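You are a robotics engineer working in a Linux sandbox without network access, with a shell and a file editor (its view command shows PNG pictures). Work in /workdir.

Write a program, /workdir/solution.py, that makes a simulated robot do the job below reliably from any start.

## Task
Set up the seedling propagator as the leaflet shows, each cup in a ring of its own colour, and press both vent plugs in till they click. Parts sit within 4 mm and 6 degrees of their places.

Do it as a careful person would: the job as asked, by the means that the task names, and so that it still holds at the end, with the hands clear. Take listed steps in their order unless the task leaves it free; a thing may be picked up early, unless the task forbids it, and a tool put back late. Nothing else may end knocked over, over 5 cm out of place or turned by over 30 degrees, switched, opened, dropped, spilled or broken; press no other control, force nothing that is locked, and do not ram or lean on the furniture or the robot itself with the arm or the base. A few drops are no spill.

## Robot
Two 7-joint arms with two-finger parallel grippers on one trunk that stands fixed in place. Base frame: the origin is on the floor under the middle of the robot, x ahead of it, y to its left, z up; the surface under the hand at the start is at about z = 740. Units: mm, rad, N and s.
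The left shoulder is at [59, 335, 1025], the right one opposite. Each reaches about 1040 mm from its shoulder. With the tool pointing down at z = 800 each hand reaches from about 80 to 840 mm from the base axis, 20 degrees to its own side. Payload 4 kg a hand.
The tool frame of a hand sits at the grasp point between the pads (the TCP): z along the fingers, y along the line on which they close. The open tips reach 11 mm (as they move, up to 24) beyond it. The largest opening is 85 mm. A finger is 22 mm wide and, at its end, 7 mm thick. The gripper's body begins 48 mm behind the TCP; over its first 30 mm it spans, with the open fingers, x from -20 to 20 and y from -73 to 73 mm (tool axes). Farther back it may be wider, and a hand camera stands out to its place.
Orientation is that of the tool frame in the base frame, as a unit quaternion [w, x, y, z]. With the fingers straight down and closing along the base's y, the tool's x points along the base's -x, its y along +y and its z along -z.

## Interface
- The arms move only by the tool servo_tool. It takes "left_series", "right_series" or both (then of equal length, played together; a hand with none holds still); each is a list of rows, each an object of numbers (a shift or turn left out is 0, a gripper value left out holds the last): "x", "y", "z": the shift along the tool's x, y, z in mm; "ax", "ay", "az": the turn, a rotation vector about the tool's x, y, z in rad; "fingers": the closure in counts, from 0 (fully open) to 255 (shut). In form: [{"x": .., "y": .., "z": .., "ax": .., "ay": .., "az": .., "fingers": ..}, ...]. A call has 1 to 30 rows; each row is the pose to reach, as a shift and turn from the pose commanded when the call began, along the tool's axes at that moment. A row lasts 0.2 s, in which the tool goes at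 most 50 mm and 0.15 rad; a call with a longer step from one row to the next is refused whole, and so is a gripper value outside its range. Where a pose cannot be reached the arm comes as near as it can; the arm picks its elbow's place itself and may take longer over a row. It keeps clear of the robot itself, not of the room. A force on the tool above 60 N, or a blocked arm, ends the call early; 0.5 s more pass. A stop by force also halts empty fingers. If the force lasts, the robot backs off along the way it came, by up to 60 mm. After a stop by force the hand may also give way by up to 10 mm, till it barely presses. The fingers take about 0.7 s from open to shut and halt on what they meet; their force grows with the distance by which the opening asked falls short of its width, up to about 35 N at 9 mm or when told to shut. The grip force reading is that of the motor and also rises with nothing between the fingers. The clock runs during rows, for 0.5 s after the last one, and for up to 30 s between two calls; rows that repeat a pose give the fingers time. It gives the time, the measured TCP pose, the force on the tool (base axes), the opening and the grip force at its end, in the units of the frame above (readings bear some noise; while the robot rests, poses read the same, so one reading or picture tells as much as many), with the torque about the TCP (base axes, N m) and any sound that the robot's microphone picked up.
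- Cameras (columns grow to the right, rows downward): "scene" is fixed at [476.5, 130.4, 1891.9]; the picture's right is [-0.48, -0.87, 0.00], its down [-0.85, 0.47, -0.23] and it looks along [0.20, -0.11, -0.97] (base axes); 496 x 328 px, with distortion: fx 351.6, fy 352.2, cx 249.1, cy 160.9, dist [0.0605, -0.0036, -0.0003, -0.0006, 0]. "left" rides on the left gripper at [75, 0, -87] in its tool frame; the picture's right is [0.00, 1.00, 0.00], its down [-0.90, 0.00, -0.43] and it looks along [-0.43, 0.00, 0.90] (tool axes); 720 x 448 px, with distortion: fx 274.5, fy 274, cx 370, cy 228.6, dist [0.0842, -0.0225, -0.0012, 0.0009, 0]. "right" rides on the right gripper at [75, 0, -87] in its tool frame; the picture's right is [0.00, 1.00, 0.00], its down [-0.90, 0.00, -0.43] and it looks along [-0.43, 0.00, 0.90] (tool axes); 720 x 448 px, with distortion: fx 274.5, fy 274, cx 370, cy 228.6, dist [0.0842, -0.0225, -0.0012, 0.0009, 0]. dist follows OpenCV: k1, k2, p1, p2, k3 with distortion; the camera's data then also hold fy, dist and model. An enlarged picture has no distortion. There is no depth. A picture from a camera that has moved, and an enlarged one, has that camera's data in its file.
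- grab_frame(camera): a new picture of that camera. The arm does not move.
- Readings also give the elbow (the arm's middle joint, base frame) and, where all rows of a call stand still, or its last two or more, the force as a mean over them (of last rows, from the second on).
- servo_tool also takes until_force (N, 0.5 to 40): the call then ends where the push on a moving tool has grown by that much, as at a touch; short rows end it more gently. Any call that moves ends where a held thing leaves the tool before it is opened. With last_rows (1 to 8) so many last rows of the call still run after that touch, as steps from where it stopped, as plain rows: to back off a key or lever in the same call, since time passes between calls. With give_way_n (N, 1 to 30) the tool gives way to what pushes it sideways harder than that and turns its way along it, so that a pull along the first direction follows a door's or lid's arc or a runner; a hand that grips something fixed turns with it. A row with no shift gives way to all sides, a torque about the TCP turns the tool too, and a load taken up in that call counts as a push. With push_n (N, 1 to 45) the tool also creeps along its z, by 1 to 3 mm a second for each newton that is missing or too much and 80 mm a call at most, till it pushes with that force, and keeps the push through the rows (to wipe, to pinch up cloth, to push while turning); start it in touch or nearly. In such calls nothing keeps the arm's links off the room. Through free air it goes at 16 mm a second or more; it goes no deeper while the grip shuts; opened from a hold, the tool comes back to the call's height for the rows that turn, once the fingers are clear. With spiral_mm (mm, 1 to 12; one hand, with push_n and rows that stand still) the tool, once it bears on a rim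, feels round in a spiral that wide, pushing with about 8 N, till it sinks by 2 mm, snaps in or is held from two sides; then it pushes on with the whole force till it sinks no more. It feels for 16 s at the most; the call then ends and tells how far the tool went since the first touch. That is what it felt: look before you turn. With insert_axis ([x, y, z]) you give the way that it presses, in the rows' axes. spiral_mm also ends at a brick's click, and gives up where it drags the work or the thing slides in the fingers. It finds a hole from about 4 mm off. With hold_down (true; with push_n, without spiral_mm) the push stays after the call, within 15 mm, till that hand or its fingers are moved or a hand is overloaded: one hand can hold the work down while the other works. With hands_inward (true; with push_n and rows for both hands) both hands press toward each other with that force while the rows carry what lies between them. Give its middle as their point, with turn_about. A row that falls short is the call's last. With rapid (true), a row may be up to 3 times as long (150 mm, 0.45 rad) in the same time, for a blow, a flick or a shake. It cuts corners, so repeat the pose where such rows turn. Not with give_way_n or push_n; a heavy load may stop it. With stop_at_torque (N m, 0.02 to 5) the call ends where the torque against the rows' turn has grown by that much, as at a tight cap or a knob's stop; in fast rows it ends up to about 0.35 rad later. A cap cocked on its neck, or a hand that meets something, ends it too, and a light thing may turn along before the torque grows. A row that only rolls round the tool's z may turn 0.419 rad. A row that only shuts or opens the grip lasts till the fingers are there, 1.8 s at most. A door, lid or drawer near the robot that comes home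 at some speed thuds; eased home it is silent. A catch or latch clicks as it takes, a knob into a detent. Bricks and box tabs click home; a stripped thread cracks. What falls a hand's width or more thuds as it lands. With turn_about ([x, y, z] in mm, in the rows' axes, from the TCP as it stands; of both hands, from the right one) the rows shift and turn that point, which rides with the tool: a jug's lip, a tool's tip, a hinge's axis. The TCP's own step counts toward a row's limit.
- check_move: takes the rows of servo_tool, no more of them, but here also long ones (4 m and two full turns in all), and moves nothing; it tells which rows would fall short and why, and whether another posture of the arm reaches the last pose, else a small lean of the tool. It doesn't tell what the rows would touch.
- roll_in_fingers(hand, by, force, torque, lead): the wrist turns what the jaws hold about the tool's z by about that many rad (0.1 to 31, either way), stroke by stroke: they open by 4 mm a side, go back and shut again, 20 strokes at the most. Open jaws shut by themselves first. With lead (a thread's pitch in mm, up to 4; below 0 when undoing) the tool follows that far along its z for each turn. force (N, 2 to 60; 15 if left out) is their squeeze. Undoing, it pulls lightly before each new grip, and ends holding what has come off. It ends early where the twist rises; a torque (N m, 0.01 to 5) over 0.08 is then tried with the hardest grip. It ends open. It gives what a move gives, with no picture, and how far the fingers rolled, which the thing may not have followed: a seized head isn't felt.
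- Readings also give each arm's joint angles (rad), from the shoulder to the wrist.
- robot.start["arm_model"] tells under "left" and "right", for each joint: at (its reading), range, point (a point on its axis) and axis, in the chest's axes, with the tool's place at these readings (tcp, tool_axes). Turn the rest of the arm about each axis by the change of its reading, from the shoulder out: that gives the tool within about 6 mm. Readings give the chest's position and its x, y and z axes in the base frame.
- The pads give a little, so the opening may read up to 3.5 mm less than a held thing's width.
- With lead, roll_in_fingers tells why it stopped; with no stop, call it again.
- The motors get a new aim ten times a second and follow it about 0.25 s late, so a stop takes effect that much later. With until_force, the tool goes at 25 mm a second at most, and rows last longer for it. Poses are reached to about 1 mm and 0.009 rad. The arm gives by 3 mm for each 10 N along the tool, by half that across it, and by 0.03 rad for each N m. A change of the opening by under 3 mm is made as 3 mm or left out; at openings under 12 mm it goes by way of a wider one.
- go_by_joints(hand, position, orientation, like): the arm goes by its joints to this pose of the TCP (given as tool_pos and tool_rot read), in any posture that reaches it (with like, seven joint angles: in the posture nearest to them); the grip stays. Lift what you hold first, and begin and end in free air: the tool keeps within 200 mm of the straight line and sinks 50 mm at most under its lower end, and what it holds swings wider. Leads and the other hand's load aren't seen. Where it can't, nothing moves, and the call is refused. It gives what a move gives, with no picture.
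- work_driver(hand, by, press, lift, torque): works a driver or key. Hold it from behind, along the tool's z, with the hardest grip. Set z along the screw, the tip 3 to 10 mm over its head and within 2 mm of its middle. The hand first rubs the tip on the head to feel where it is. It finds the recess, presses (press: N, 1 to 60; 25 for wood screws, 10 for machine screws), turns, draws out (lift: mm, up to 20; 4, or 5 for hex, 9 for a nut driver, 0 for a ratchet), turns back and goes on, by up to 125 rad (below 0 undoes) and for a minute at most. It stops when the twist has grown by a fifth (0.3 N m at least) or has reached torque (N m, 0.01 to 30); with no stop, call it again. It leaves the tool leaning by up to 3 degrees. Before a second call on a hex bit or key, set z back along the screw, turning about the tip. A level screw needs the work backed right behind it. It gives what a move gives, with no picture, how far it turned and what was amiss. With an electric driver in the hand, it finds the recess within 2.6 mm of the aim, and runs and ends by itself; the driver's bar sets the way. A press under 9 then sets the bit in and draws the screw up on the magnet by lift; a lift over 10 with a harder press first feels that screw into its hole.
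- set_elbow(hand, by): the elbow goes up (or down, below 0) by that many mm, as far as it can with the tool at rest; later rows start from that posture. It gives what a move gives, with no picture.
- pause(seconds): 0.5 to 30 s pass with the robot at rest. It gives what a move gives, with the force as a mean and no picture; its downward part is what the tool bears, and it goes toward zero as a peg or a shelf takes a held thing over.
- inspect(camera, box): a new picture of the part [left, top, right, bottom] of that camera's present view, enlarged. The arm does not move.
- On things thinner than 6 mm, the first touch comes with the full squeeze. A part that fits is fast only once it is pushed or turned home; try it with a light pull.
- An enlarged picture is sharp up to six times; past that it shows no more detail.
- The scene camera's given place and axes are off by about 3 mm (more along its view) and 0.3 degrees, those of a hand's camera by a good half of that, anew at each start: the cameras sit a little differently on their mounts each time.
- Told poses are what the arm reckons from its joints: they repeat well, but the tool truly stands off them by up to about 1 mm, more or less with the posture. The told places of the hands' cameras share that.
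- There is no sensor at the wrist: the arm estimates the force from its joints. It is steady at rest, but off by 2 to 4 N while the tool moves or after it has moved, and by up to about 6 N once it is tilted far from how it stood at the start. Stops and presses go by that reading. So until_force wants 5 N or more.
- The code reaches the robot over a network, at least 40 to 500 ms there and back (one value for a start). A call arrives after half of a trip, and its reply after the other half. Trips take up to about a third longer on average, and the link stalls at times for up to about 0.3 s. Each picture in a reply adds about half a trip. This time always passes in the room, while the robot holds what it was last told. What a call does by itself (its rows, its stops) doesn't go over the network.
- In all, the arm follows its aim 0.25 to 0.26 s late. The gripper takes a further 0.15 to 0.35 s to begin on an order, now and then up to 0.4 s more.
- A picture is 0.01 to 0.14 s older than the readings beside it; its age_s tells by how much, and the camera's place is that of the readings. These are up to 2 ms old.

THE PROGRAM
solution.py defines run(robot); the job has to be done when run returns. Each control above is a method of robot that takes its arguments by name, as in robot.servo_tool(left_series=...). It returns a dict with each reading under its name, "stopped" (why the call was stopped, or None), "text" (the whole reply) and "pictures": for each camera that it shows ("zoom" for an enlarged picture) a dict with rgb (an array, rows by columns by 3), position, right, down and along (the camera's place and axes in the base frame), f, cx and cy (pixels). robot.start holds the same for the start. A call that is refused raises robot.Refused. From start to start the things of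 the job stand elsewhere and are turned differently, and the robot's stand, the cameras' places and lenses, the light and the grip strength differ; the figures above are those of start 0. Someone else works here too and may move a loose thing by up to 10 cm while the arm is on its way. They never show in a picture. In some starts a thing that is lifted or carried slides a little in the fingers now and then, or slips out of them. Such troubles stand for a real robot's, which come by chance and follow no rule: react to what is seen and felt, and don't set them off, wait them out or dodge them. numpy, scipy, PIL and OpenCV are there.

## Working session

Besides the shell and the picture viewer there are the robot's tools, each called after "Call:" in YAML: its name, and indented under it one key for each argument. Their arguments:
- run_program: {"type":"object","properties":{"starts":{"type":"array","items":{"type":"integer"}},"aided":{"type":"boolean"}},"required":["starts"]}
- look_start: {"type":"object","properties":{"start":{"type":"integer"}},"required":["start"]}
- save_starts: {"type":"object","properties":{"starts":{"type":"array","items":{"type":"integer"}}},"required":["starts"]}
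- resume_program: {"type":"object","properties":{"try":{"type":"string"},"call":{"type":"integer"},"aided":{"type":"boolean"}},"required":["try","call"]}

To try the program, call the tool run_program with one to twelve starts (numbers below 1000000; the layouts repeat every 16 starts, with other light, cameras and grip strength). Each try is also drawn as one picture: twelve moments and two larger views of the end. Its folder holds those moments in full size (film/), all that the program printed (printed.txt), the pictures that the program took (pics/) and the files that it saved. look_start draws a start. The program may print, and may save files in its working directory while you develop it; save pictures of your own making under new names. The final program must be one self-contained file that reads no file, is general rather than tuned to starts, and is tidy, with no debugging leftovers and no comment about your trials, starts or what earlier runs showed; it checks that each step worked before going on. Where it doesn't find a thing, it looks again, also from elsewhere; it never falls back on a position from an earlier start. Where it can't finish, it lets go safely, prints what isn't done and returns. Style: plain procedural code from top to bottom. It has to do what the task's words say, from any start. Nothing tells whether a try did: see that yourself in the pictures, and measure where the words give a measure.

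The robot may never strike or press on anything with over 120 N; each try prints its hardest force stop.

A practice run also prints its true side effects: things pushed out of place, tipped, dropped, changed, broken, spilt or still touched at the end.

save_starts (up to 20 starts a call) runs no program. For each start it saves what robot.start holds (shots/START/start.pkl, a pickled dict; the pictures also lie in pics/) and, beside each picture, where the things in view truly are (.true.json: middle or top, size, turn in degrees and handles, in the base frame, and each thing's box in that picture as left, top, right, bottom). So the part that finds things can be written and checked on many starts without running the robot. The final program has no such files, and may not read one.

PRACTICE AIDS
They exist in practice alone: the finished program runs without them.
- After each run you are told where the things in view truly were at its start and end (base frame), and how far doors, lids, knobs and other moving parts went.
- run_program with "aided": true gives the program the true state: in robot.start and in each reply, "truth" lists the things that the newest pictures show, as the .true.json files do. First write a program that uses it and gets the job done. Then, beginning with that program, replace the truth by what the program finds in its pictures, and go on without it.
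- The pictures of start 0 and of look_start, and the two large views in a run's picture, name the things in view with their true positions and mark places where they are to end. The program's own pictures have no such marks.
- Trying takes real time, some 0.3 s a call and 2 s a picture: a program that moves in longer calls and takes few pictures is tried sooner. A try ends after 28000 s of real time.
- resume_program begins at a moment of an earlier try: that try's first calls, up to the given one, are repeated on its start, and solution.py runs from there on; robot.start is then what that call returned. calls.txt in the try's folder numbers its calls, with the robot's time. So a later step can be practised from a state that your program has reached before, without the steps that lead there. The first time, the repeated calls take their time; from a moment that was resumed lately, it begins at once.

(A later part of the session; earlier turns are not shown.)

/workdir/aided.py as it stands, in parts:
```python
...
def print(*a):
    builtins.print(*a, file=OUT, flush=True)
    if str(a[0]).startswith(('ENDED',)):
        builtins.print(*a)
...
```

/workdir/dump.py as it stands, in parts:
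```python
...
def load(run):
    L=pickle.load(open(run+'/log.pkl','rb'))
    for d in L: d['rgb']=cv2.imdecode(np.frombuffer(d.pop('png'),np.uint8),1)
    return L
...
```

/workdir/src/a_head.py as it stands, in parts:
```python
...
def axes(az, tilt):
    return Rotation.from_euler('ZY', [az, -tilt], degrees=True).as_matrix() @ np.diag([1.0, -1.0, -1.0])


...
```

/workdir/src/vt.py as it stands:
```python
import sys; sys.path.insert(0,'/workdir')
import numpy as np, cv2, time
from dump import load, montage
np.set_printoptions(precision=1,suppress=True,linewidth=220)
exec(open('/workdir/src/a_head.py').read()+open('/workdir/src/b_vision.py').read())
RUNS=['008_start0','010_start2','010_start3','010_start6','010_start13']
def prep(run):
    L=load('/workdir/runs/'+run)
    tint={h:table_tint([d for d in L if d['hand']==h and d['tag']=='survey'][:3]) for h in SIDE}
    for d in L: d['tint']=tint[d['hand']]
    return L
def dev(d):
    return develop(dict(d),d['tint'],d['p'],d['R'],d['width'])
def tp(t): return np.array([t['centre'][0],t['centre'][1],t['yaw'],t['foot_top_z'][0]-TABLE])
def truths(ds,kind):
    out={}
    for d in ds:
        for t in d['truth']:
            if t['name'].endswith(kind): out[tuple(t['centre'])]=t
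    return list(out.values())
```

```bash
cd /workdir; python3 src/t4.py cup | awk '/start/{print} /cup/{$2="";print}' | cut -c1-110 | head -80
```

```text
010_start2
27  look r find 0.96 [ 2.5 -2.5] fit 0.58 [ 2. -3.1]
28  at r find 0.95 [ 2.5 -5. ] fit 0.46 [ 1. -3.6]
29  over r find 1.00 [ 2.5 -2.5] fit 0.29 [ 1.9 -3.1] target 0.58 [ 2.3 -2.4 -0.1]
30  after r find 0.97 [ 2.5 -2.5] fit 0.51 [ 2.4 -2.3]
31  look r find 1.00 [ 2.5 -2.5] fit 0.65 [ 1.2 -2.8]
32  at r find 0.96 [ 0. -2.5] fit 0.48 [ 0.2 -3. ]
33  over r find 0.98 [ 2.5 -2.5] fit 0.30 [ 2.3 -3.1] target 0.56 [ 1.7 -2.2 -0.1]
34  after r find 0.97 [2.5 0. ] fit 0.63 [ 1.9 -1.9]
35  look r find 1.00 [ 2.5 -2.5] fit 0.62 [ 2.5 -2.3]
36  at r find 0.93 [ 2.5 -2.5] fit 0.50 [ 2. -3.3]
37  over r find 0.89 [2.5 0. ] fit 0.35 [ 1.9 -2.8] target 0.52 [ 1.4 -2.2 -0.2]
38  after r find 0.87 [ 5. -2.5] fit 0.59 [ 1.7 -1.7]
39  look l find 0.97 [2.5 2.5] fit 0.57 [1.5 2.5]
40  at l find 0.93 [0. 2.5] fit 0.43 [0.9 2.9]
41  over l find 0.82 [2.5 2.5] fit 0.29 [-0.5 2.3] target 0.72 [-0.2 2.6 0.1]
42  after l find 0.91 [2.5 2.5] fit 0.61 [0.4 2.5]
43  look r find 0.97 [ 2.5 -2.5] fit 0.70 [ 2.1 -2. ]
44  at r find 0.96 [ 2.5 -2.5] fit 0.53 [ 1.6 -2.5]
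45  over r find 0.98 [ 5. -5.] fit 0.32 [ 1.5 -2.5] target 0.62 [ 1.7 -2.2 0.1]
46  after r find 0.98 [ 5. -2.5] fit 0.63 [ 2.5 -2.1]
47  look r find 0.97 [ 2.5 -2.5] fit 0.56 [ 1.3 -2.5]
48  at r find 0.96 [-2.5 -2.5] fit 0.45 [ 0.2 -3. ]
49  over r find 0.93 [ 2.5 -5. ] fit 0.28 [ 2. -2.8] target 0.55 [ 1.6 -2. 0.2]
50  after r find 0.96 [ 2.5 -2.5] fit 0.53 [ 2.2 -2.1]
010_start3
27  look r find 0.92 [ 2.5 -2.5] fit 0.59 [ 1.5 -3. ]
28  at r find 0.94 [ 0. -2.5] fit 0.47 [ 0.4 -2.5]
29  over r find 0.83 [2.5 2.5] fit 0.29 [ 1.8 -1.6] target 0.65 [ 2.2 -1.9 -0.2]
30  after r find 0.89 [ 2.5 -2.5] fit 0.57 [ 2.2 -1.1]
31  look l find 1.00 [2.5 0. ] fit 0.63 [ 2.9 -0.1]
32  at l find 0.96 [0. 0.] fit 0.41 [2. 0.4]
33  over l find 0.89 [ 2.5 -2.5] fit 0.35 [1.6 0.4] target 0.55 [1.9 0.9 0.2]
34  after l find 1.00 [2.5 0. ] fit 0.66 [2.4 0.8]
35  look l find 0.99 [2.5 0. ] fit 0.56 [2. 0.4]
36  at l find 0.97 [0. 0.] fit 0.47 [1.3 0.5]
37  over l find 0.87 [ 2.5 -2.5] fit 0.26 [2.1 0.6] target 0.51 [2.8 0.1 0.9]
38  after l find 1.00 [2.5 0. ] fit 0.48 [2.5 0.4]
39  look r find 0.98 [ 2.5 -2.5] fit 0.57 [ 2.3 -1.6]
40  at r find 0.95 [ 0. -2.5] fit 0.49 [ 1.4 -1.3]
41  over r find 0.86 [ 5. -2.5] fit 0.24 [ 1.7 -0.6] target 0.69 [ 2.8 -1.6 -0.5]
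42  after r find 0.99 [ 2.5 -2.5] fit 0.52 [ 3. -1.5]
43  look l find 0.99 [2.5 0. ] fit 0.66 [2.9 0.4]
44  at l find 0.97 [2.5 0. ] fit 0.48 [1.8 0.6]
45  over l find 0.91 [5. 0.] fit 0.31 [2.2 0.7] target 0.58 [ 2.2 0.6 -0.1]
46  after l find 1.00 [2.5 0. ] fit 0.64 [ 2.7 -0.2]
47  look l find 0.91 [2.5 0. ] fit 0.56 [ 3.1 -0.1]
48  at l find 0.91 [2.5 0. ] fit 0.45 [2.5 0.4]
49  over l find 0.84 [2.5 0. ] fit 0.28 [1.3 1.2] target 0.51 [ 2.8 0.4 -0.1]
50  after l find 0.90 [5. 0.] fit 0.56 [2.6 0.7]
010_start6
27  look r find 0.95 [0. 0.] fit 0.53 [0.4 0.6]
28  at r find 0.96 [-2.5 2.5] fit 0.34 [0. 0.1]
29  over r find 0.93 [2.5 2.5] fit 0.20 [0.8 0.3] target 0.42 [ 0.7 -0.6 -0.2]
30  after r find 0.93 [0. 0.] fit 0.43 [1.2 0. ]
31  look r find 0.97 [0. 0.] fit 0.57 [1. 0.1]
32  at r find 0.94 [0. 0.] fit 0.42 [-0.4 -0.7]
33  over r find 0.98 [0. 2.5] fit 0.28 [0.8 0.4] target 0.41 [-0.4 0.2 -0.2]
34  after r find 0.97 [0. 0.] fit 0.57 [2.2 0. ]
35  look r find 0.97 [0. 0.] fit 0.52 [-0.6 -0.7]
36  at r find 0.94 [0. 0.] fit 0.35 [-1.4 1.5]
37  over r find 0.75 [2.5 0. ] fit 0.26 [1.1 0.3] target 0.40 [-0.4 0.7 0.1]
38  after r find 0.89 [2.5 2.5] fit 0.52 [1.3 1.3]
39  look r find 0.98 [0. 0.] fit 0.55 [ 0.7 -0.1]
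40  at r find 0.91 [0. 0.] fit 0.38 [0.9 0.1]
41  over r find 0.82 [2.5 0. ] fit 0.28 [0.1 0.5] target 0.60 [-0.4 0.3 -0.4]
42  after r find 0.88 [0. 2.5] fit 0.57 [-0.3 -0.2]
43  look r find 0.98 [0. 2.5] fit 0.56 [-0.6 1.7]
44  at r find 0.94 [-2.5 0. ] fit 0.44 [ 0. -0.4]
45  over r find 0.99 [0. 2.5] fit 0.28 [1. 0.6] target 0.48 [-0. 0.7 -0.2]
46  after r find 0.97 [0. 0.] fit 0.57 [1.9 0.2]
47  look r find 0.98 [0. 0.] fit 0.55 [0.1 0.9]
48  at r find 0.94 [-2.5 0. ] fit 0.35 [-0.4 1.1]
49  over r find 0.93 [0. 0.] fit 0.25 [0.8 0.8] target 0.46 [-0.6 1.8 0.1]
50  after r find 0.99 [0. 0.] fit 0.44 [0.6 0.3]
010_start13
27  look l find 0.96 [2.5 0. ] fit 0.54 [ 1.6 -0.9]
28  at l find 0.97 [0. 0.] fit 0.48 [ 1.3 -0.5]
29  over l find 0.90 [2.5 0. ] fit 0.35 [ 1.4 -0.1] target 0.58 [ 0.6 0.8 -0.4]
30  after l find 0.98 [2.5 0. ] fit 0.46 [ 2.3 -0.7]
```

```bash
cd /workdir; cat > src/t6.py <<'E'
exec(open('/workdir/src/vt.py').read())
np.set_printoptions(precision=2)
for run in RUNS[1:]:
    L=load('runs/'+run); E=[]
    for d in L:
        e=np.degrees(Rotation.from_matrix(d['R']@axes(d['az'],d['tilt']).T).as_rotvec()); E.append(e)
        if d['tag'] in('at dome','over dome','near dome'): print('   ',d['tag'],e)
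    E=np.array(E); print(run,E.std(0),np.abs(E).max(0))
E
python3 src/t6.py; python3 - <<'E'
import pickle
s=pickle.load(open('/workdir/shots/0/start.pkl','rb')); print([k for k in s]); print({k:type(v).__name__ for k,v in s['pictures']['left'].items()})
for i in range(16):
    s=pickle.load(open(f'/workdir/shots/{i}/start.pkl','rb')); print(i,s['left_tool_pos'],s['left_tool_rot'],s['right_tool_pos'],s['right_tool_rot'],s['chest position'],s['left_joint angles'][6],s['right_joint angles'][6])
E
```

```text
    at dome [-0.04  0.12 -0.23]
    over dome [ 0.19 -0.13 -0.18]
    near dome [ 0.19 -0.13 -0.18]
010_start2 [0.14 0.14 0.17] [0.29 0.42 0.51]
    at dome [ 0.03  0.12 -0.06]
    over dome [0.03 0.23 0.25]
    near dome [0.03 0.23 0.25]
010_start3 [0.17 0.18 0.19] [0.4 0.5 0.5]
    at dome [ 0.19  0.08 -0.06]
    over dome [-0.02 -0.02  0.16]
    near dome [-0.02 -0.02  0.16]
    at dome [0.07 0.09 0.44]
    over dome [ 0.01 -0.06  0.11]
    near dome [0.49 0.78 0.14]
010_start6 [0.17 0.2  0.18] [0.49 0.78 0.48]
    at dome [-0.1   0.1  -0.08]
    over dome [ 0.13  0.04 -0.17]
    near dome [ 0.22  0.09 -0.12]
    at dome [0.08 0.03 0.23]
    over dome [ 0.1  -0.16  0.05]
    near dome [ 0.1  -0.16  0.05]
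010_start13 [0.16 0.18 0.17] [0.45 0.73 0.33]
['stopped', 'text', 't', 'left_tool_pos', 'left_tool_rot', 'left_ft_force', 'left_wrist_torque', 'left_gripper_width', 'left_grip_force', 'left_joint angles', 'left_elbow', 'right_tool_pos', 'right_tool_rot', 'right_ft_force', 'right_wrist_torque', 'right_gripper_width', 'right_grip_force', 'right_joint angles', 'right_elbow', 'chest position', 'chest axes', 'pictures', 'arm_model']
{'position': 'ndarray', 'right': 'ndarray', 'down': 'ndarray', 'along': 'ndarray', 'f': 'float', 'cx': 'float', 'cy': 'float', 'fy': 'float', 'dist': 'ndarray', 'model': 'str', 'age_s': 'float', 'rgb': 'ndarray'}
0 [512.6, 181.2, 980.8] [0.0, 0.0, 1.0, 0.0] [498.5, -217.6, 980.3] [0.001, 0.0, 1.0, 0.0] [0.0, 0.1, 1024.7] 2.473 2.421
1 [518.9, 162.1, 981.7] [0.0, 0.0, 1.0, 0.0] [483.4, -334.1, 1003.1] [0.001, -0.001, 1.0, 0.0] [-0.0, 0.1, 1024.8] 2.464 -2.667
2 [478.0, 258.9, 1058.9] [0.001, -0.001, 1.0, 0.001] [497.9, -218.6, 1054.1] [0.001, 0.0, 1.0, 0.0] [0.1, -0.1, 1024.8] 2.611 2.457
3 [410.5, 209.3, 1083.1] [0.001, -0.002, 1.0, 0.0] [434.0, -153.8, 1063.3] [0.0, 0.001, 1.0, 0.0] [0.1, -0.0, 1024.8] 2.293 2.473
4 [375.3, 23.3, 1005.8] [0.0, 0.0, 1.0, 0.0] [559.2, -479.3, 993.5] [0.0, 0.0, 1.0, 0.0] [0.0, 0.1, 1024.6] 2.346 -2.466
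5 [434.6, 148.9, 1083.2] [0.0, 0.001, 1.0, 0.0] [508.3, -367.7, 1062.0] [0.001, 0.0, 1.0, 0.0] [0.0, -0.2, 1024.7] 2.522 -2.634
6 [533.8, 258.2, 1015.5] [0.001, 0.0, 1.0, 0.0] [427.3, -170.0, 1087.3] [0.001, -0.001, 1.0, 0.0] [-0.0, 0.1, 1024.6] 2.662 2.52
7 [422.9, 180.5, 1062.0] [0.0, 0.0, 1.0, 0.0] [534.2, -289.6, 982.8] [0.0, -0.002, 1.0, 0.001] [0.1, 0.1, 1024.8] 2.587 2.553
8 [435.5, 146.6, 1083.6] [0.0, 0.0, 1.0, 0.0] [539.8, -319.8, 1003.2] [0.001, 0.001, 1.0, 0.0] [0.3, 0.0, 1024.7] 2.513 2.609
9 [499.6, 213.3, 1034.6] [0.0, 0.0, 1.0, 0.0] [494.9, -223.4, 1008.3] [0.0, 0.0, 1.0, 0.001] [0.0, -0.1, 1024.7] 2.684 2.508
10 [539.4, 319.6, 990.5] [0.0, 0.0, 1.0, 0.0] [528.4, -127.3, 995.9] [0.0, 0.0, 1.0, 0.0] [-0.0, 0.2, 1024.8] 2.773 2.477
11 [507.6, 192.8, 993.7] [-0.001, 0.0, 1.0, 0.0] [474.8, -264.5, 1061.2] [0.001, 0.0, 1.0, 0.0] [0.1, 0.0, 1024.7] 2.597 2.442
12 [374.6, 26.6, 1019.1] [0.0, 0.001, 1.0, -0.001] [506.9, -369.2, 1017.1] [0.001, 0.0, 1.0, 0.0] [-0.1, 0.1, 1024.8] 2.222 -2.707
13 [437.1, 143.8, 1058.7] [0.001, 0.0, 1.0, -0.001] [472.1, -268.3, 1006.2] [0.0, 0.0, 1.0, 0.0] [0.1, 0.1, 1024.8] 2.525 2.615
14 [522.3, 149.2, 1011.1] [0.0, 0.0, 1.0, 0.0] [489.6, -236.7, 1025.3] [0.001, 0.0, 1.0, 0.001] [-0.2, 0.1, 1024.9] 2.491 2.553
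15 [436.6, 145.2, 1075.4] [0.0, 0.001, 1.0, -0.001] [499.3, -215.8, 1024.0] [0.001, 0.002, 1.0, 0.001] [-0.1, -0.1, 1024.7] 2.517 2.433
```

```bash
cd /workdir; ls -la . src runs | head -100; cat src/a_head.py
```

```text
.:
total 112
drwxr-xr-x  7 agent agent  4096 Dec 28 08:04 .
drwxr-xr-x 22 root  root   4096 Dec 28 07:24 ..
-rw-r--r--  1 agent agent 26648 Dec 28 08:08 aided.py
-rw-r--r--  1 agent agent  2309 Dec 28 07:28 devlib.py
-rw-r--r--  1 agent agent  1225 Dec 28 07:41 dump.py
-rw-r--r--  1 agent agent   472 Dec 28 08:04 layouts.py
-rw-r--r--  1 agent agent     0 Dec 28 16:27 log.txt
-rw-r--r--  1 agent agent  1307 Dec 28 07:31 meas.py
-rw-r--r--  1 agent agent   565 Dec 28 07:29 mont.py
drwxr-xr-x  2 agent agent  4096 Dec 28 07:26 pics
-rw-r--r--  1 agent agent  1829 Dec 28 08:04 plantest.py
drwxr-xr-x 18 agent agent  4096 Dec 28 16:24 runs
drwxr-xr-x 18 agent agent  4096 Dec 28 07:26 shots
-rw-r--r--  1 agent agent   473 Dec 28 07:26 show.py
-rw-r--r--  1 agent agent 26648 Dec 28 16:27 solution.py
drwxr-xr-x  2 agent agent  4096 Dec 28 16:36 src
drwxr-xr-x  3 agent agent  4096 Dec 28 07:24 start0

runs:
total 72
drwxr-xr-x 18 agent agent 4096 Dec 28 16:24 .
drwxr-xr-x  7 agent agent 4096 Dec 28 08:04 ..
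drwxr-xr-x  3 agent agent 4096 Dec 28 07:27 002_start3
drwxr-xr-x  4 agent agent 4096 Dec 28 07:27 003_start0
drwxr-xr-x  4 agent agent 4096 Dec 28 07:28 004_start0
drwxr-xr-x  4 agent agent 4096 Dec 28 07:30 005_start0
drwxr-xr-x  4 agent agent 4096 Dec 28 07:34 006_start0
drwxr-xr-x  4 agent agent 4096 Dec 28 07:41 007_start0
drwxr-xr-x  4 agent agent 4096 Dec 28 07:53 008_start0
drwxr-xr-x  4 agent agent 4096 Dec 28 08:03 009_start0
drwxr-xr-x  4 agent agent 4096 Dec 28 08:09 010_start1
drwxr-xr-x  4 agent agent 4096 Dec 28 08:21 010_start13
drwxr-xr-x  4 agent agent 4096 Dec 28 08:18 010_start2
drwxr-xr-x  4 agent agent 4096 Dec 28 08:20 010_start3
drwxr-xr-x  4 agent agent 4096 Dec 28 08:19 010_start6
drwxr-xr-x  3 agent agent 4096 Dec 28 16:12 010_start7
drwxr-xr-x  4 agent agent 4096 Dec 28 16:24 011_start3
drwxr-xr-x  3 agent agent 4096 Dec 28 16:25 012_start3

src:
total 60
drwxr-xr-x 2 agent agent  4096 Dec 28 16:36 .
drwxr-xr-x 7 agent agent  4096 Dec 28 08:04 ..
-rw-r--r-- 1 agent agent  3190 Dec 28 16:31 a_head.py
-rw-r--r-- 1 agent agent 11347 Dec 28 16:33 b_vision.py
-rw-r--r-- 1 agent agent   846 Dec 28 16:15 exp_common.py
-rw-r--r-- 1 agent agent  2884 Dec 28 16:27 stats.py
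-rw-r--r-- 1 agent agent   490 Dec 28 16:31 t1.py
-rw-r--r-- 1 agent agent   986 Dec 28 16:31 t2.py
-rw-r--r-- 1 agent agent   950 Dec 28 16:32 t3.py
-rw-r--r-- 1 agent agent  1451 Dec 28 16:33 t4.py
-rw-r--r-- 1 agent agent   508 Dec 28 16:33 t5.py
-rw-r--r-- 1 agent agent   381 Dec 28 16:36 t6.py
-rw-r--r-- 1 agent agent   865 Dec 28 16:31 vt.py
"""Sets up the seedling propagator: legs, deck, cups, dome and vent plugs, in the leaflet's order.

A pose of a thing is [x, y, yaw in degrees, height of its underside above the table].
A tool's orientation is (az, tilt): the heading of its camera side and its lean from the vertical.
"""
import cv2
import numpy as np
from scipy.spatial.transform import Rotation

TABLE = 740.0
SIDE = {'left': 1, 'right': -1}
WRIST = 309.5
REACH = 718.0

SOCKETS = [(-99, 62.5), (99, 62.5), (-99, -62.5), (99, -62.5)]
RINGS = [(-66, 42), (0, 42), (66, 42), (-66, -42), (0, -42), (66, -42)]
VENTS = [(-75, 0), (75, 0)]

S = {}


# ---------------------------------------------------------------- geometry

def unit(az):
    return np.array([np.cos(np.radians(az)), np.sin(np.radians(az)), 0.0])


def up(h):
    return np.array([0.0, 0.0, h])


def wrap(angle, period=360.0):
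    return (angle + period / 2) % period - period / 2


def axes(az, tilt):
    return Rotation.from_euler('ZY', [az, -tilt], degrees=True).as_matrix() @ np.diag([1.0, -1.0, -1.0])


def place(pose, uv=(0, 0), h=0.0):
    """The point at uv in a thing's own axes, h above its underside."""
    return np.r_[pose[:2], TABLE + pose[3] + h] + uv[0] * unit(pose[2]) + uv[1] * unit(pose[2] + 90)


def seat(pose, uv, h):
    """The pose of a thing that stands at uv on another, h above that one's underside."""
    return np.r_[place(pose, uv)[:2], pose[2], pose[3] + h]


def apart(a, b):
    return float(np.hypot(a[0] - b[0], a[1] - b[1]))


def circle(radius, n, centre=(0, 0)):
    a = np.linspace(0, 2 * np.pi, n, endpoint=False)
    return np.c_[np.cos(a), np.sin(a)] * radius + centre


def patch(us, vs):
    return np.array([(u, v) for u in us for v in vs], float)


def frame(half_u, half_v, gap=8.0, corner=0.0):
    """Points along a rectangle's sides."""
    us = np.linspace(corner - half_u, half_u - corner, int(2 * half_u / gap) + 1)
    vs = np.linspace(corner - half_v, half_v - corner, int(2 * half_v / gap) + 1)
    return np.vstack([patch(us, (-half_v, half_v)), patch((-half_u, half_u), vs)])


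def tip(width):
    """How far the fingertips reach beyond the TCP at an opening."""
    return np.sqrt(57.5 ** 2 - (width / 2 - 5.7) ** 2) - 33.0


def finger_points(width):
    """The outline of the finger on the tool's +y side."""
    sections = ((0, 11, 7), (9, 11, 9), (18, 11, 13), (28, 13, 18), (38, 14, 24), (50, 19, 32), (62, 20, 32))
    return np.array([(x, width / 2 + y, tip(width) - back) for back, half, thick in sections
                     for x in (-half, 0, half) for y in np.linspace(0, thick, 2 if thick < 15 else 3)])


def tool_points(width):
    """The outline of fingers, gripper body, wrist and camera in the tool frame."""
    finger = finger_points(width)
    body = [(x, y, z) for z in (-55, -68) for x in (-20, 20) for y in np.linspace(-1, 1, 11) * max(width / 2 + 31, 58)]
    wrist = [(x * (40 if z > -130 else 48), y * (64 if z > -90 else 48), z)
             for z in range(-78, -311, -16) for x, y in circle(1, 20)]
    camera = [(x, y, z) for x in (55, 75, 100) for y in (-22, 0, 22) for z in (-80, -125)]
    return np.vstack([finger, finger * [1, -1, 1], body, wrist, camera])
```

```bash
cd /workdir; cat src/b_vision.py
```

```text
# ---------------------------------------------------------------- seeing

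RED, GREEN, BLUE = np.eye(3)
ANY = np.zeros(3)


def round_edge(radius, top, low, rises, centre=(0, 0)):
    """A circular edge; a radius below 0 is a hole. The colour `rises` grows on leaving the material."""
    out = circle(1, int(np.clip(3 * abs(radius), 12, 48)))
    return [(*(centre + abs(radius) * n), *(np.sign(radius) * n), top, low, *rises) for n in out]


def straight_edges(half_u, half_v, top, low, rises, gap, corner):
    return [(u, v, np.trunc(u / half_u), np.trunc(v / half_v), top, low, *rises)
            for u, v in frame(half_u, half_v, gap, corner)]


def vent_edges(centre):
    return round_edge(13.5, 110.5, 105, RED, centre) + round_edge(-8.2, 109.5, 105, RED, centre)


# Edges for exact fits: place, outward normal, height of the wall's top and foot, colour step.
EDGES = {kind: np.array(rows, float) for kind, rows in {
    'base': straight_edges(130, 95, 29.5, 0.5, RED, 4, 10),
    'deck': [row for uv in RINGS for row in round_edge(27.7, 5, 4.5, -RED, uv) + round_edge(-23, 5, 4.5, -RED, uv)],
    'dome': vent_edges(VENTS[0]) + vent_edges(VENTS[1]) + straight_edges(30, 6, 130, 105, RED, 2, 3),
    'vent': vent_edges((0, 0)),
    'plug': round_edge(7, 19, 19, -BLUE) + round_edge(13, 16.5, 5, BLUE),
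    'cup': round_edge(-20.3, 47.5, 44, -RED) + round_edge(22.5, 47.5, 33, ANY),
    'leg': round_edge(11, 5.5, 0.5, 4 * (GREEN - BLUE)) + round_edge(7.4, 33, 6, ANY) + 3 * round_edge(2.3, 45, 45, -GREEN),
    'flange': round_edge(11, 5.5, 0.5, 4 * (GREEN - BLUE)),
}.items()}

# Patterns for searching: colour class, whether it is wanted there, height, places.
PATTERNS = {
    'base': [('green', True, 27, frame(127, 92)), ('green', False, 15, frame(146, 111))],
    'deck': [('dark', True, 4, np.vstack([frame(105, 72.5, 8, 20), patch((-95, -80, -65, -50, 50, 65, 80, 95), (-8, 8))])),
             ('dark', False, 5, np.vstack([circle(25.3, 16, uv) for uv in RINGS]))],
    'dome': [('green', True, 109, np.vstack([circle(11, 12, uv) for uv in VENTS])),
             ('green', True, 126, patch(range(-25, 26, 5), (-2.5, 0, 2.5))),
             ('green', False, 108, np.vstack([circle(r, 12, uv) for uv in VENTS for r in (3, 21)]))],
    'leaflet': [('grey', True, 8, patch(range(-205, 206, 10), (5,))), ('grey', True, 70, patch(range(-205, 206, 10), (41,))),
                ('table', True, 0, patch(range(-205, 206, 10), (-10,))), ('table', True, 0, patch((-228, -220, 220, 228), (0, 5)))],
    'cup': [('plant', True, 45, np.vstack([circle(r, 16) for r in (6, 12, 17)])), ('plant', False, 46, circle(25, 32))],
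    'plug': [('orange', True, 18, circle(10.3, 16)), ('orange', False, 19, circle(2.5, 4)), ('orange', False, 12, circle(21, 16))],
    'leg': [('metal', True, 4, circle(8.5, 16)), ('metal', True, 25, circle(3.5, 6)),
            ('ground', True, 2, np.vstack([circle(r, 24) for r in (15, 21)]))],
}
CELL = 2.5
GRID_X, GRID_Y = np.arange(400, 1300, CELL), np.arange(-850, 850, CELL)


def ramp(value, zero, one):
    return np.clip((value - zero) / (one - zero), 0, 1)


def pixels(pic, points):
    """Where points of the base frame fall in a picture; those out of its view fall far outside."""
    ray = (points - pic['position']) @ np.c_[pic['right'], pic['down'], pic['along']]
    depth = np.maximum(ray[..., 2], 1.0)
    x, y = ray[..., 0] / depth, ray[..., 1] / depth
    k1, k2, p1, p2, k3 = pic.get('dist', np.zeros(5))
    r2 = np.minimum(x * x + y * y, 2.5)
    gain = 1 + r2 * (k1 + r2 * (k2 + r2 * k3))
    x, y = x * gain + 2 * p1 * x * y + p2 * (r2 + 2 * x * x), y * gain + p1 * (r2 + 2 * y * y) + 2 * p2 * x * y
    uv = np.stack([pic['cx'] + pic['f'] * x, pic['cy'] + pic.get('fy', pic['f']) * y], -1)
    return np.clip(uv, -2000, 3000).astype(np.float32)


def sample(image, uv):
    return cv2.remap(image, uv, None, cv2.INTER_LINEAR)


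def log_colours(pic):
    """Red and blue against green, and brightness, as logarithms."""
    r, g, b = np.log(cv2.GaussianBlur(pic['rgb'].astype(np.float32), (0, 0), 0.8) + 6).transpose(2, 0, 1)
    return np.dstack([r - g, b - g, g])


def table_tint(pics):
    """The commonest colour in front of the robot is the table's; it serves as each camera's white balance."""
    points = np.stack(np.meshgrid(np.arange(560, 1000, 4), np.arange(-500, 500, 4), [TABLE]), -1)[:, :, 0]
    seen = np.vstack([sample(log_colours(pic), pixels(pic, points)).reshape(-1, 3) for pic in pics])
    seen = seen[seen[:, 2] > 0]
    seen = seen[seen[:, 2] > np.percentile(seen[:, 2], 35), :2]
    tint = np.median(seen, 0)
    for radius in (0.1, 0.06, 0.04, 0.03, 0.03):
        tint = np.median(seen[np.linalg.norm(seen - tint, axis=1) < radius], 0)
    return tint


def develop(pic, tint, p, R, width):
    """Adds to a hand camera's picture what the fingers leave free, its levelled colours and its colour classes."""
    free = np.ones(pic['rgb'].shape[:2], np.float32)
    finger = finger_points(width)
    finger = (finger - [0, width / 2, 0]) * [1, 0.7, 1] + [0, width / 2, 0]
    knuckle = np.vstack([finger[finger[:, 2] < tip(width) - 30], [(x, y, -58) for x in (-20, 20) for y in (8, 60)]])
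    body = np.array([(x, y, z) for x in (-20, 20) for y in (-60, 60) for z in (-48, -60)])
    for part in (finger[finger[:, 2] > tip(width) - 40], knuckle, body):
        for mirror in ([1, 1, 1], [1, -1, 1]):
            cv2.fillConvexPoly(free, cv2.convexHull(pixels(pic, p + part * mirror @ R.T).round().astype(np.int32)), 0)
    free[[0, -1]] = free[:, [0, -1]] = 0
    a, b, light = (log_colours(pic) - np.r_[tint, 0].astype(np.float32)).transpose(2, 0, 1)
    plain = ramp(np.hypot(a, b), 0.07, 0.03)
    level = np.percentile(light[(plain > 0.5) | (light > np.percentile(light, 99))], 65)
    light = light - level
    green = ramp(a, -0.08, -0.25) * ramp(b - 0.6 * a, -0.3, -0.1)
    table = plain * ramp(light, -1.0, -0.7)
    grey = ramp(b, 0.015, 0.06) * ramp(abs(a + 0.04), 0.14, 0.08) * ramp(light, -1.1, -0.8)
    pic.update(
        free=cv2.erode(free, np.ones((5, 5))), green=green, table=table, grey=grey, ground=np.maximum(table, green),
        levelled=cv2.GaussianBlur(pic['rgb'].astype(np.float32), (0, 0), 0.7) / np.exp(level + np.r_[tint[0], 0, tint[1]]).astype(np.float32),
        metal=grey * ramp(light, 0.2, 0.08),
        dark=ramp(light, -0.45, -0.8) * ramp(np.hypot(a, b - 0.05), 0.35, 0.2),
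        plant=ramp(0.6 * np.minimum(a, 0) - b, 0.1, 0.26) * ramp(a, 0.11, 0.05),
        orange=ramp(a, 0.12, 0.3) * ramp(-b - 0.25 * a, 0.0, 0.06),
        red=ramp(a, 0.15, 0.4) * ramp(-b - 0.5 * a, 0.1, -0.05),
        yellow=ramp(a, 0.03, 0.08) * ramp(-b - 1.5 * a, 0.1, 0.3))
    return pic


def plan_view(pics, colour, height, xs, ys):
    """A colour class as seen from above on the level at a height: its weighted sum over the pictures, and the weight."""
    points = np.stack(np.meshgrid(xs, ys, [TABLE + height], indexing='ij'), -1)[:, :, 0]
    total, weight = np.zeros((2, len(xs), len(ys)), np.float32)
    for pic in pics:
        uv, ray = pixels(pic, points), points - pic['position']
        steep = ray[..., 2] ** 2 / (ray ** 2).sum(-1)
        w = sample(pic['free'], uv) * steep * (steep > 0.2)
        total += w * sample(pic[colour], uv)
        weight += w
    return total / np.maximum(weight, 1e-3) * (weight > 0), (weight > 0).astype(np.float32)


def find(pics, kind, height=0.0, near=None, span=30.0, yaws=(0,), most=1):
    """The best matches of a thing's pattern as (score, pose), anywhere or within a span of a place."""
    size = max(np.linalg.norm(layer[3], axis=1).max() for layer in PATTERNS[kind])
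    xs, ys = GRID_X, GRID_Y
    if near is not None:
        xs, ys = (c + CELL * np.arange(-int((span + size) / CELL) - 2, int((span + size) / CELL) + 3) for c in near[:2])
    views = [plan_view(pics, colour, height + h, xs, ys) for colour, _, h, _ in PATTERNS[kind]]
    best, best_yaw = np.zeros((2, len(xs), len(ys)), np.float32)
    for yaw in yaws:
        score = np.ones_like(best)
        for (_, wanted, _, places), (share, seen) in zip(PATTERNS[kind], views):
            cells = np.round(places @ np.array([unit(yaw)[:2], unit(yaw + 90)[:2]]) / CELL).astype(int)
            half = np.abs(cells).max()
            kernel = np.zeros((2 * half + 1,) * 2, np.float32)
            np.add.at(kernel, tuple((cells + half).T), 1 / len(cells))
            hits, visible = (cv2.filter2D(m, -1, kernel, borderType=cv2.BORDER_CONSTANT) for m in (share, seen))
            score *= np.clip((hits if wanted else visible - hits) / np.maximum(visible, 0.6), 0, 1)
        best_yaw[score > best] = yaw
        best = np.maximum(best, score)
    if near is not None:
        best *= np.hypot(xs[:, None] - near[0], ys - near[1]) <= span
    matches = []
    for _ in range(most):
        i, j = np.unravel_index(best.argmax(), best.shape)
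        matches.append((float(best[i, j]), np.array([xs[i], ys[j], best_yaw[i, j], height])))
        best *= np.hypot(xs[:, None] - xs[i], ys - ys[j]) > 1.3 * size
    return matches


def edge_match(pic, kind, poses, blur):
    """For each pose, how clearly the picture shows the thing's edges there (0 to 1)."""
    edges = EDGES[kind]
    turn = np.exp(1j * np.radians(poses[:, 2:3]))
    at = poses[:, :1] + 1j * poses[:, 1:2] + turn * (edges[:, 0] + 1j * edges[:, 1])
    out = turn * (edges[:, 2] + 1j * edges[:, 3])
    eye = pic['position']
    wall_seen = ((eye[0] + 1j * eye[1] - at) * out.conj()).real > 0
    z = TABLE + poses[:, 3:] + np.where(wall_seen, edges[:, 5], edges[:, 4])
    gap = max(1.3 * (eye[2] - z.mean()) / pic['f'], blur)
    inner, outer = (pixels(pic, np.dstack([q.real, q.imag, z])) for q in (at - gap * out, at + gap * out))
    step = sample(pic['levelled'], outer) - sample(pic['levelled'], inner)
    step = np.where(edges[:, 6:].any(1), np.maximum((step * edges[:, 6:]).sum(-1), 0), np.abs(step).mean(-1))
    visible = sample(pic['free'], inner) * sample(pic['free'], outer)
    return (step / (step + 0.15) * visible).sum(1) / max(visible.sum(1).max(), 0.25 * len(edges))


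def fit(pic, kind, pose, span=4.0, levels=False):
    """Refines a pose by the thing's edges, its height too if asked; gives the match and the pose."""
    size = np.abs(EDGES[kind][:, :2]).max()
    turns = np.degrees(1 / size) if size > 50 else 0.0
    for step, n in ((span / 6, 6), (0.6, 2), (0.4, 1), (0.4, 1), (0.2, 1), (0.2, 1), (0.1, 1), (0.1, 1)):
        k = np.arange(-n, n + 1) * step
        tries = pose + np.stack(np.meshgrid(k, k, k[::1 + (n > 2)] * turns if turns else [0.0],
                                            k * 2 if levels and n < 6 else [0.0]), -1).reshape(-1, 4)
        match = edge_match(pic, kind, tries, 0.7 * step)
        pose = tries[match.argmax()]
    return float(match.max()), pose


def colour_at(pics, points):
    """The colour of a cup or ring, from points on it."""
    shares = {colour: sum(sample(pic[colour] * pic['free'], pixels(pic, points[None])).sum() for pic in pics)
              for colour in ('red', 'yellow', 'free')}
    colour = max(('red', 'yellow'), key=shares.get)
    return colour if shares[colour] > 0.1 * shares['free'] else 'white'


def cup_colour(pics, pose):
    return colour_at(pics, np.array([place(pose, uv, h) for r, h in ((22, 46), (22, 38), (15, 25)) for uv in circle(r, 16)]))
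```

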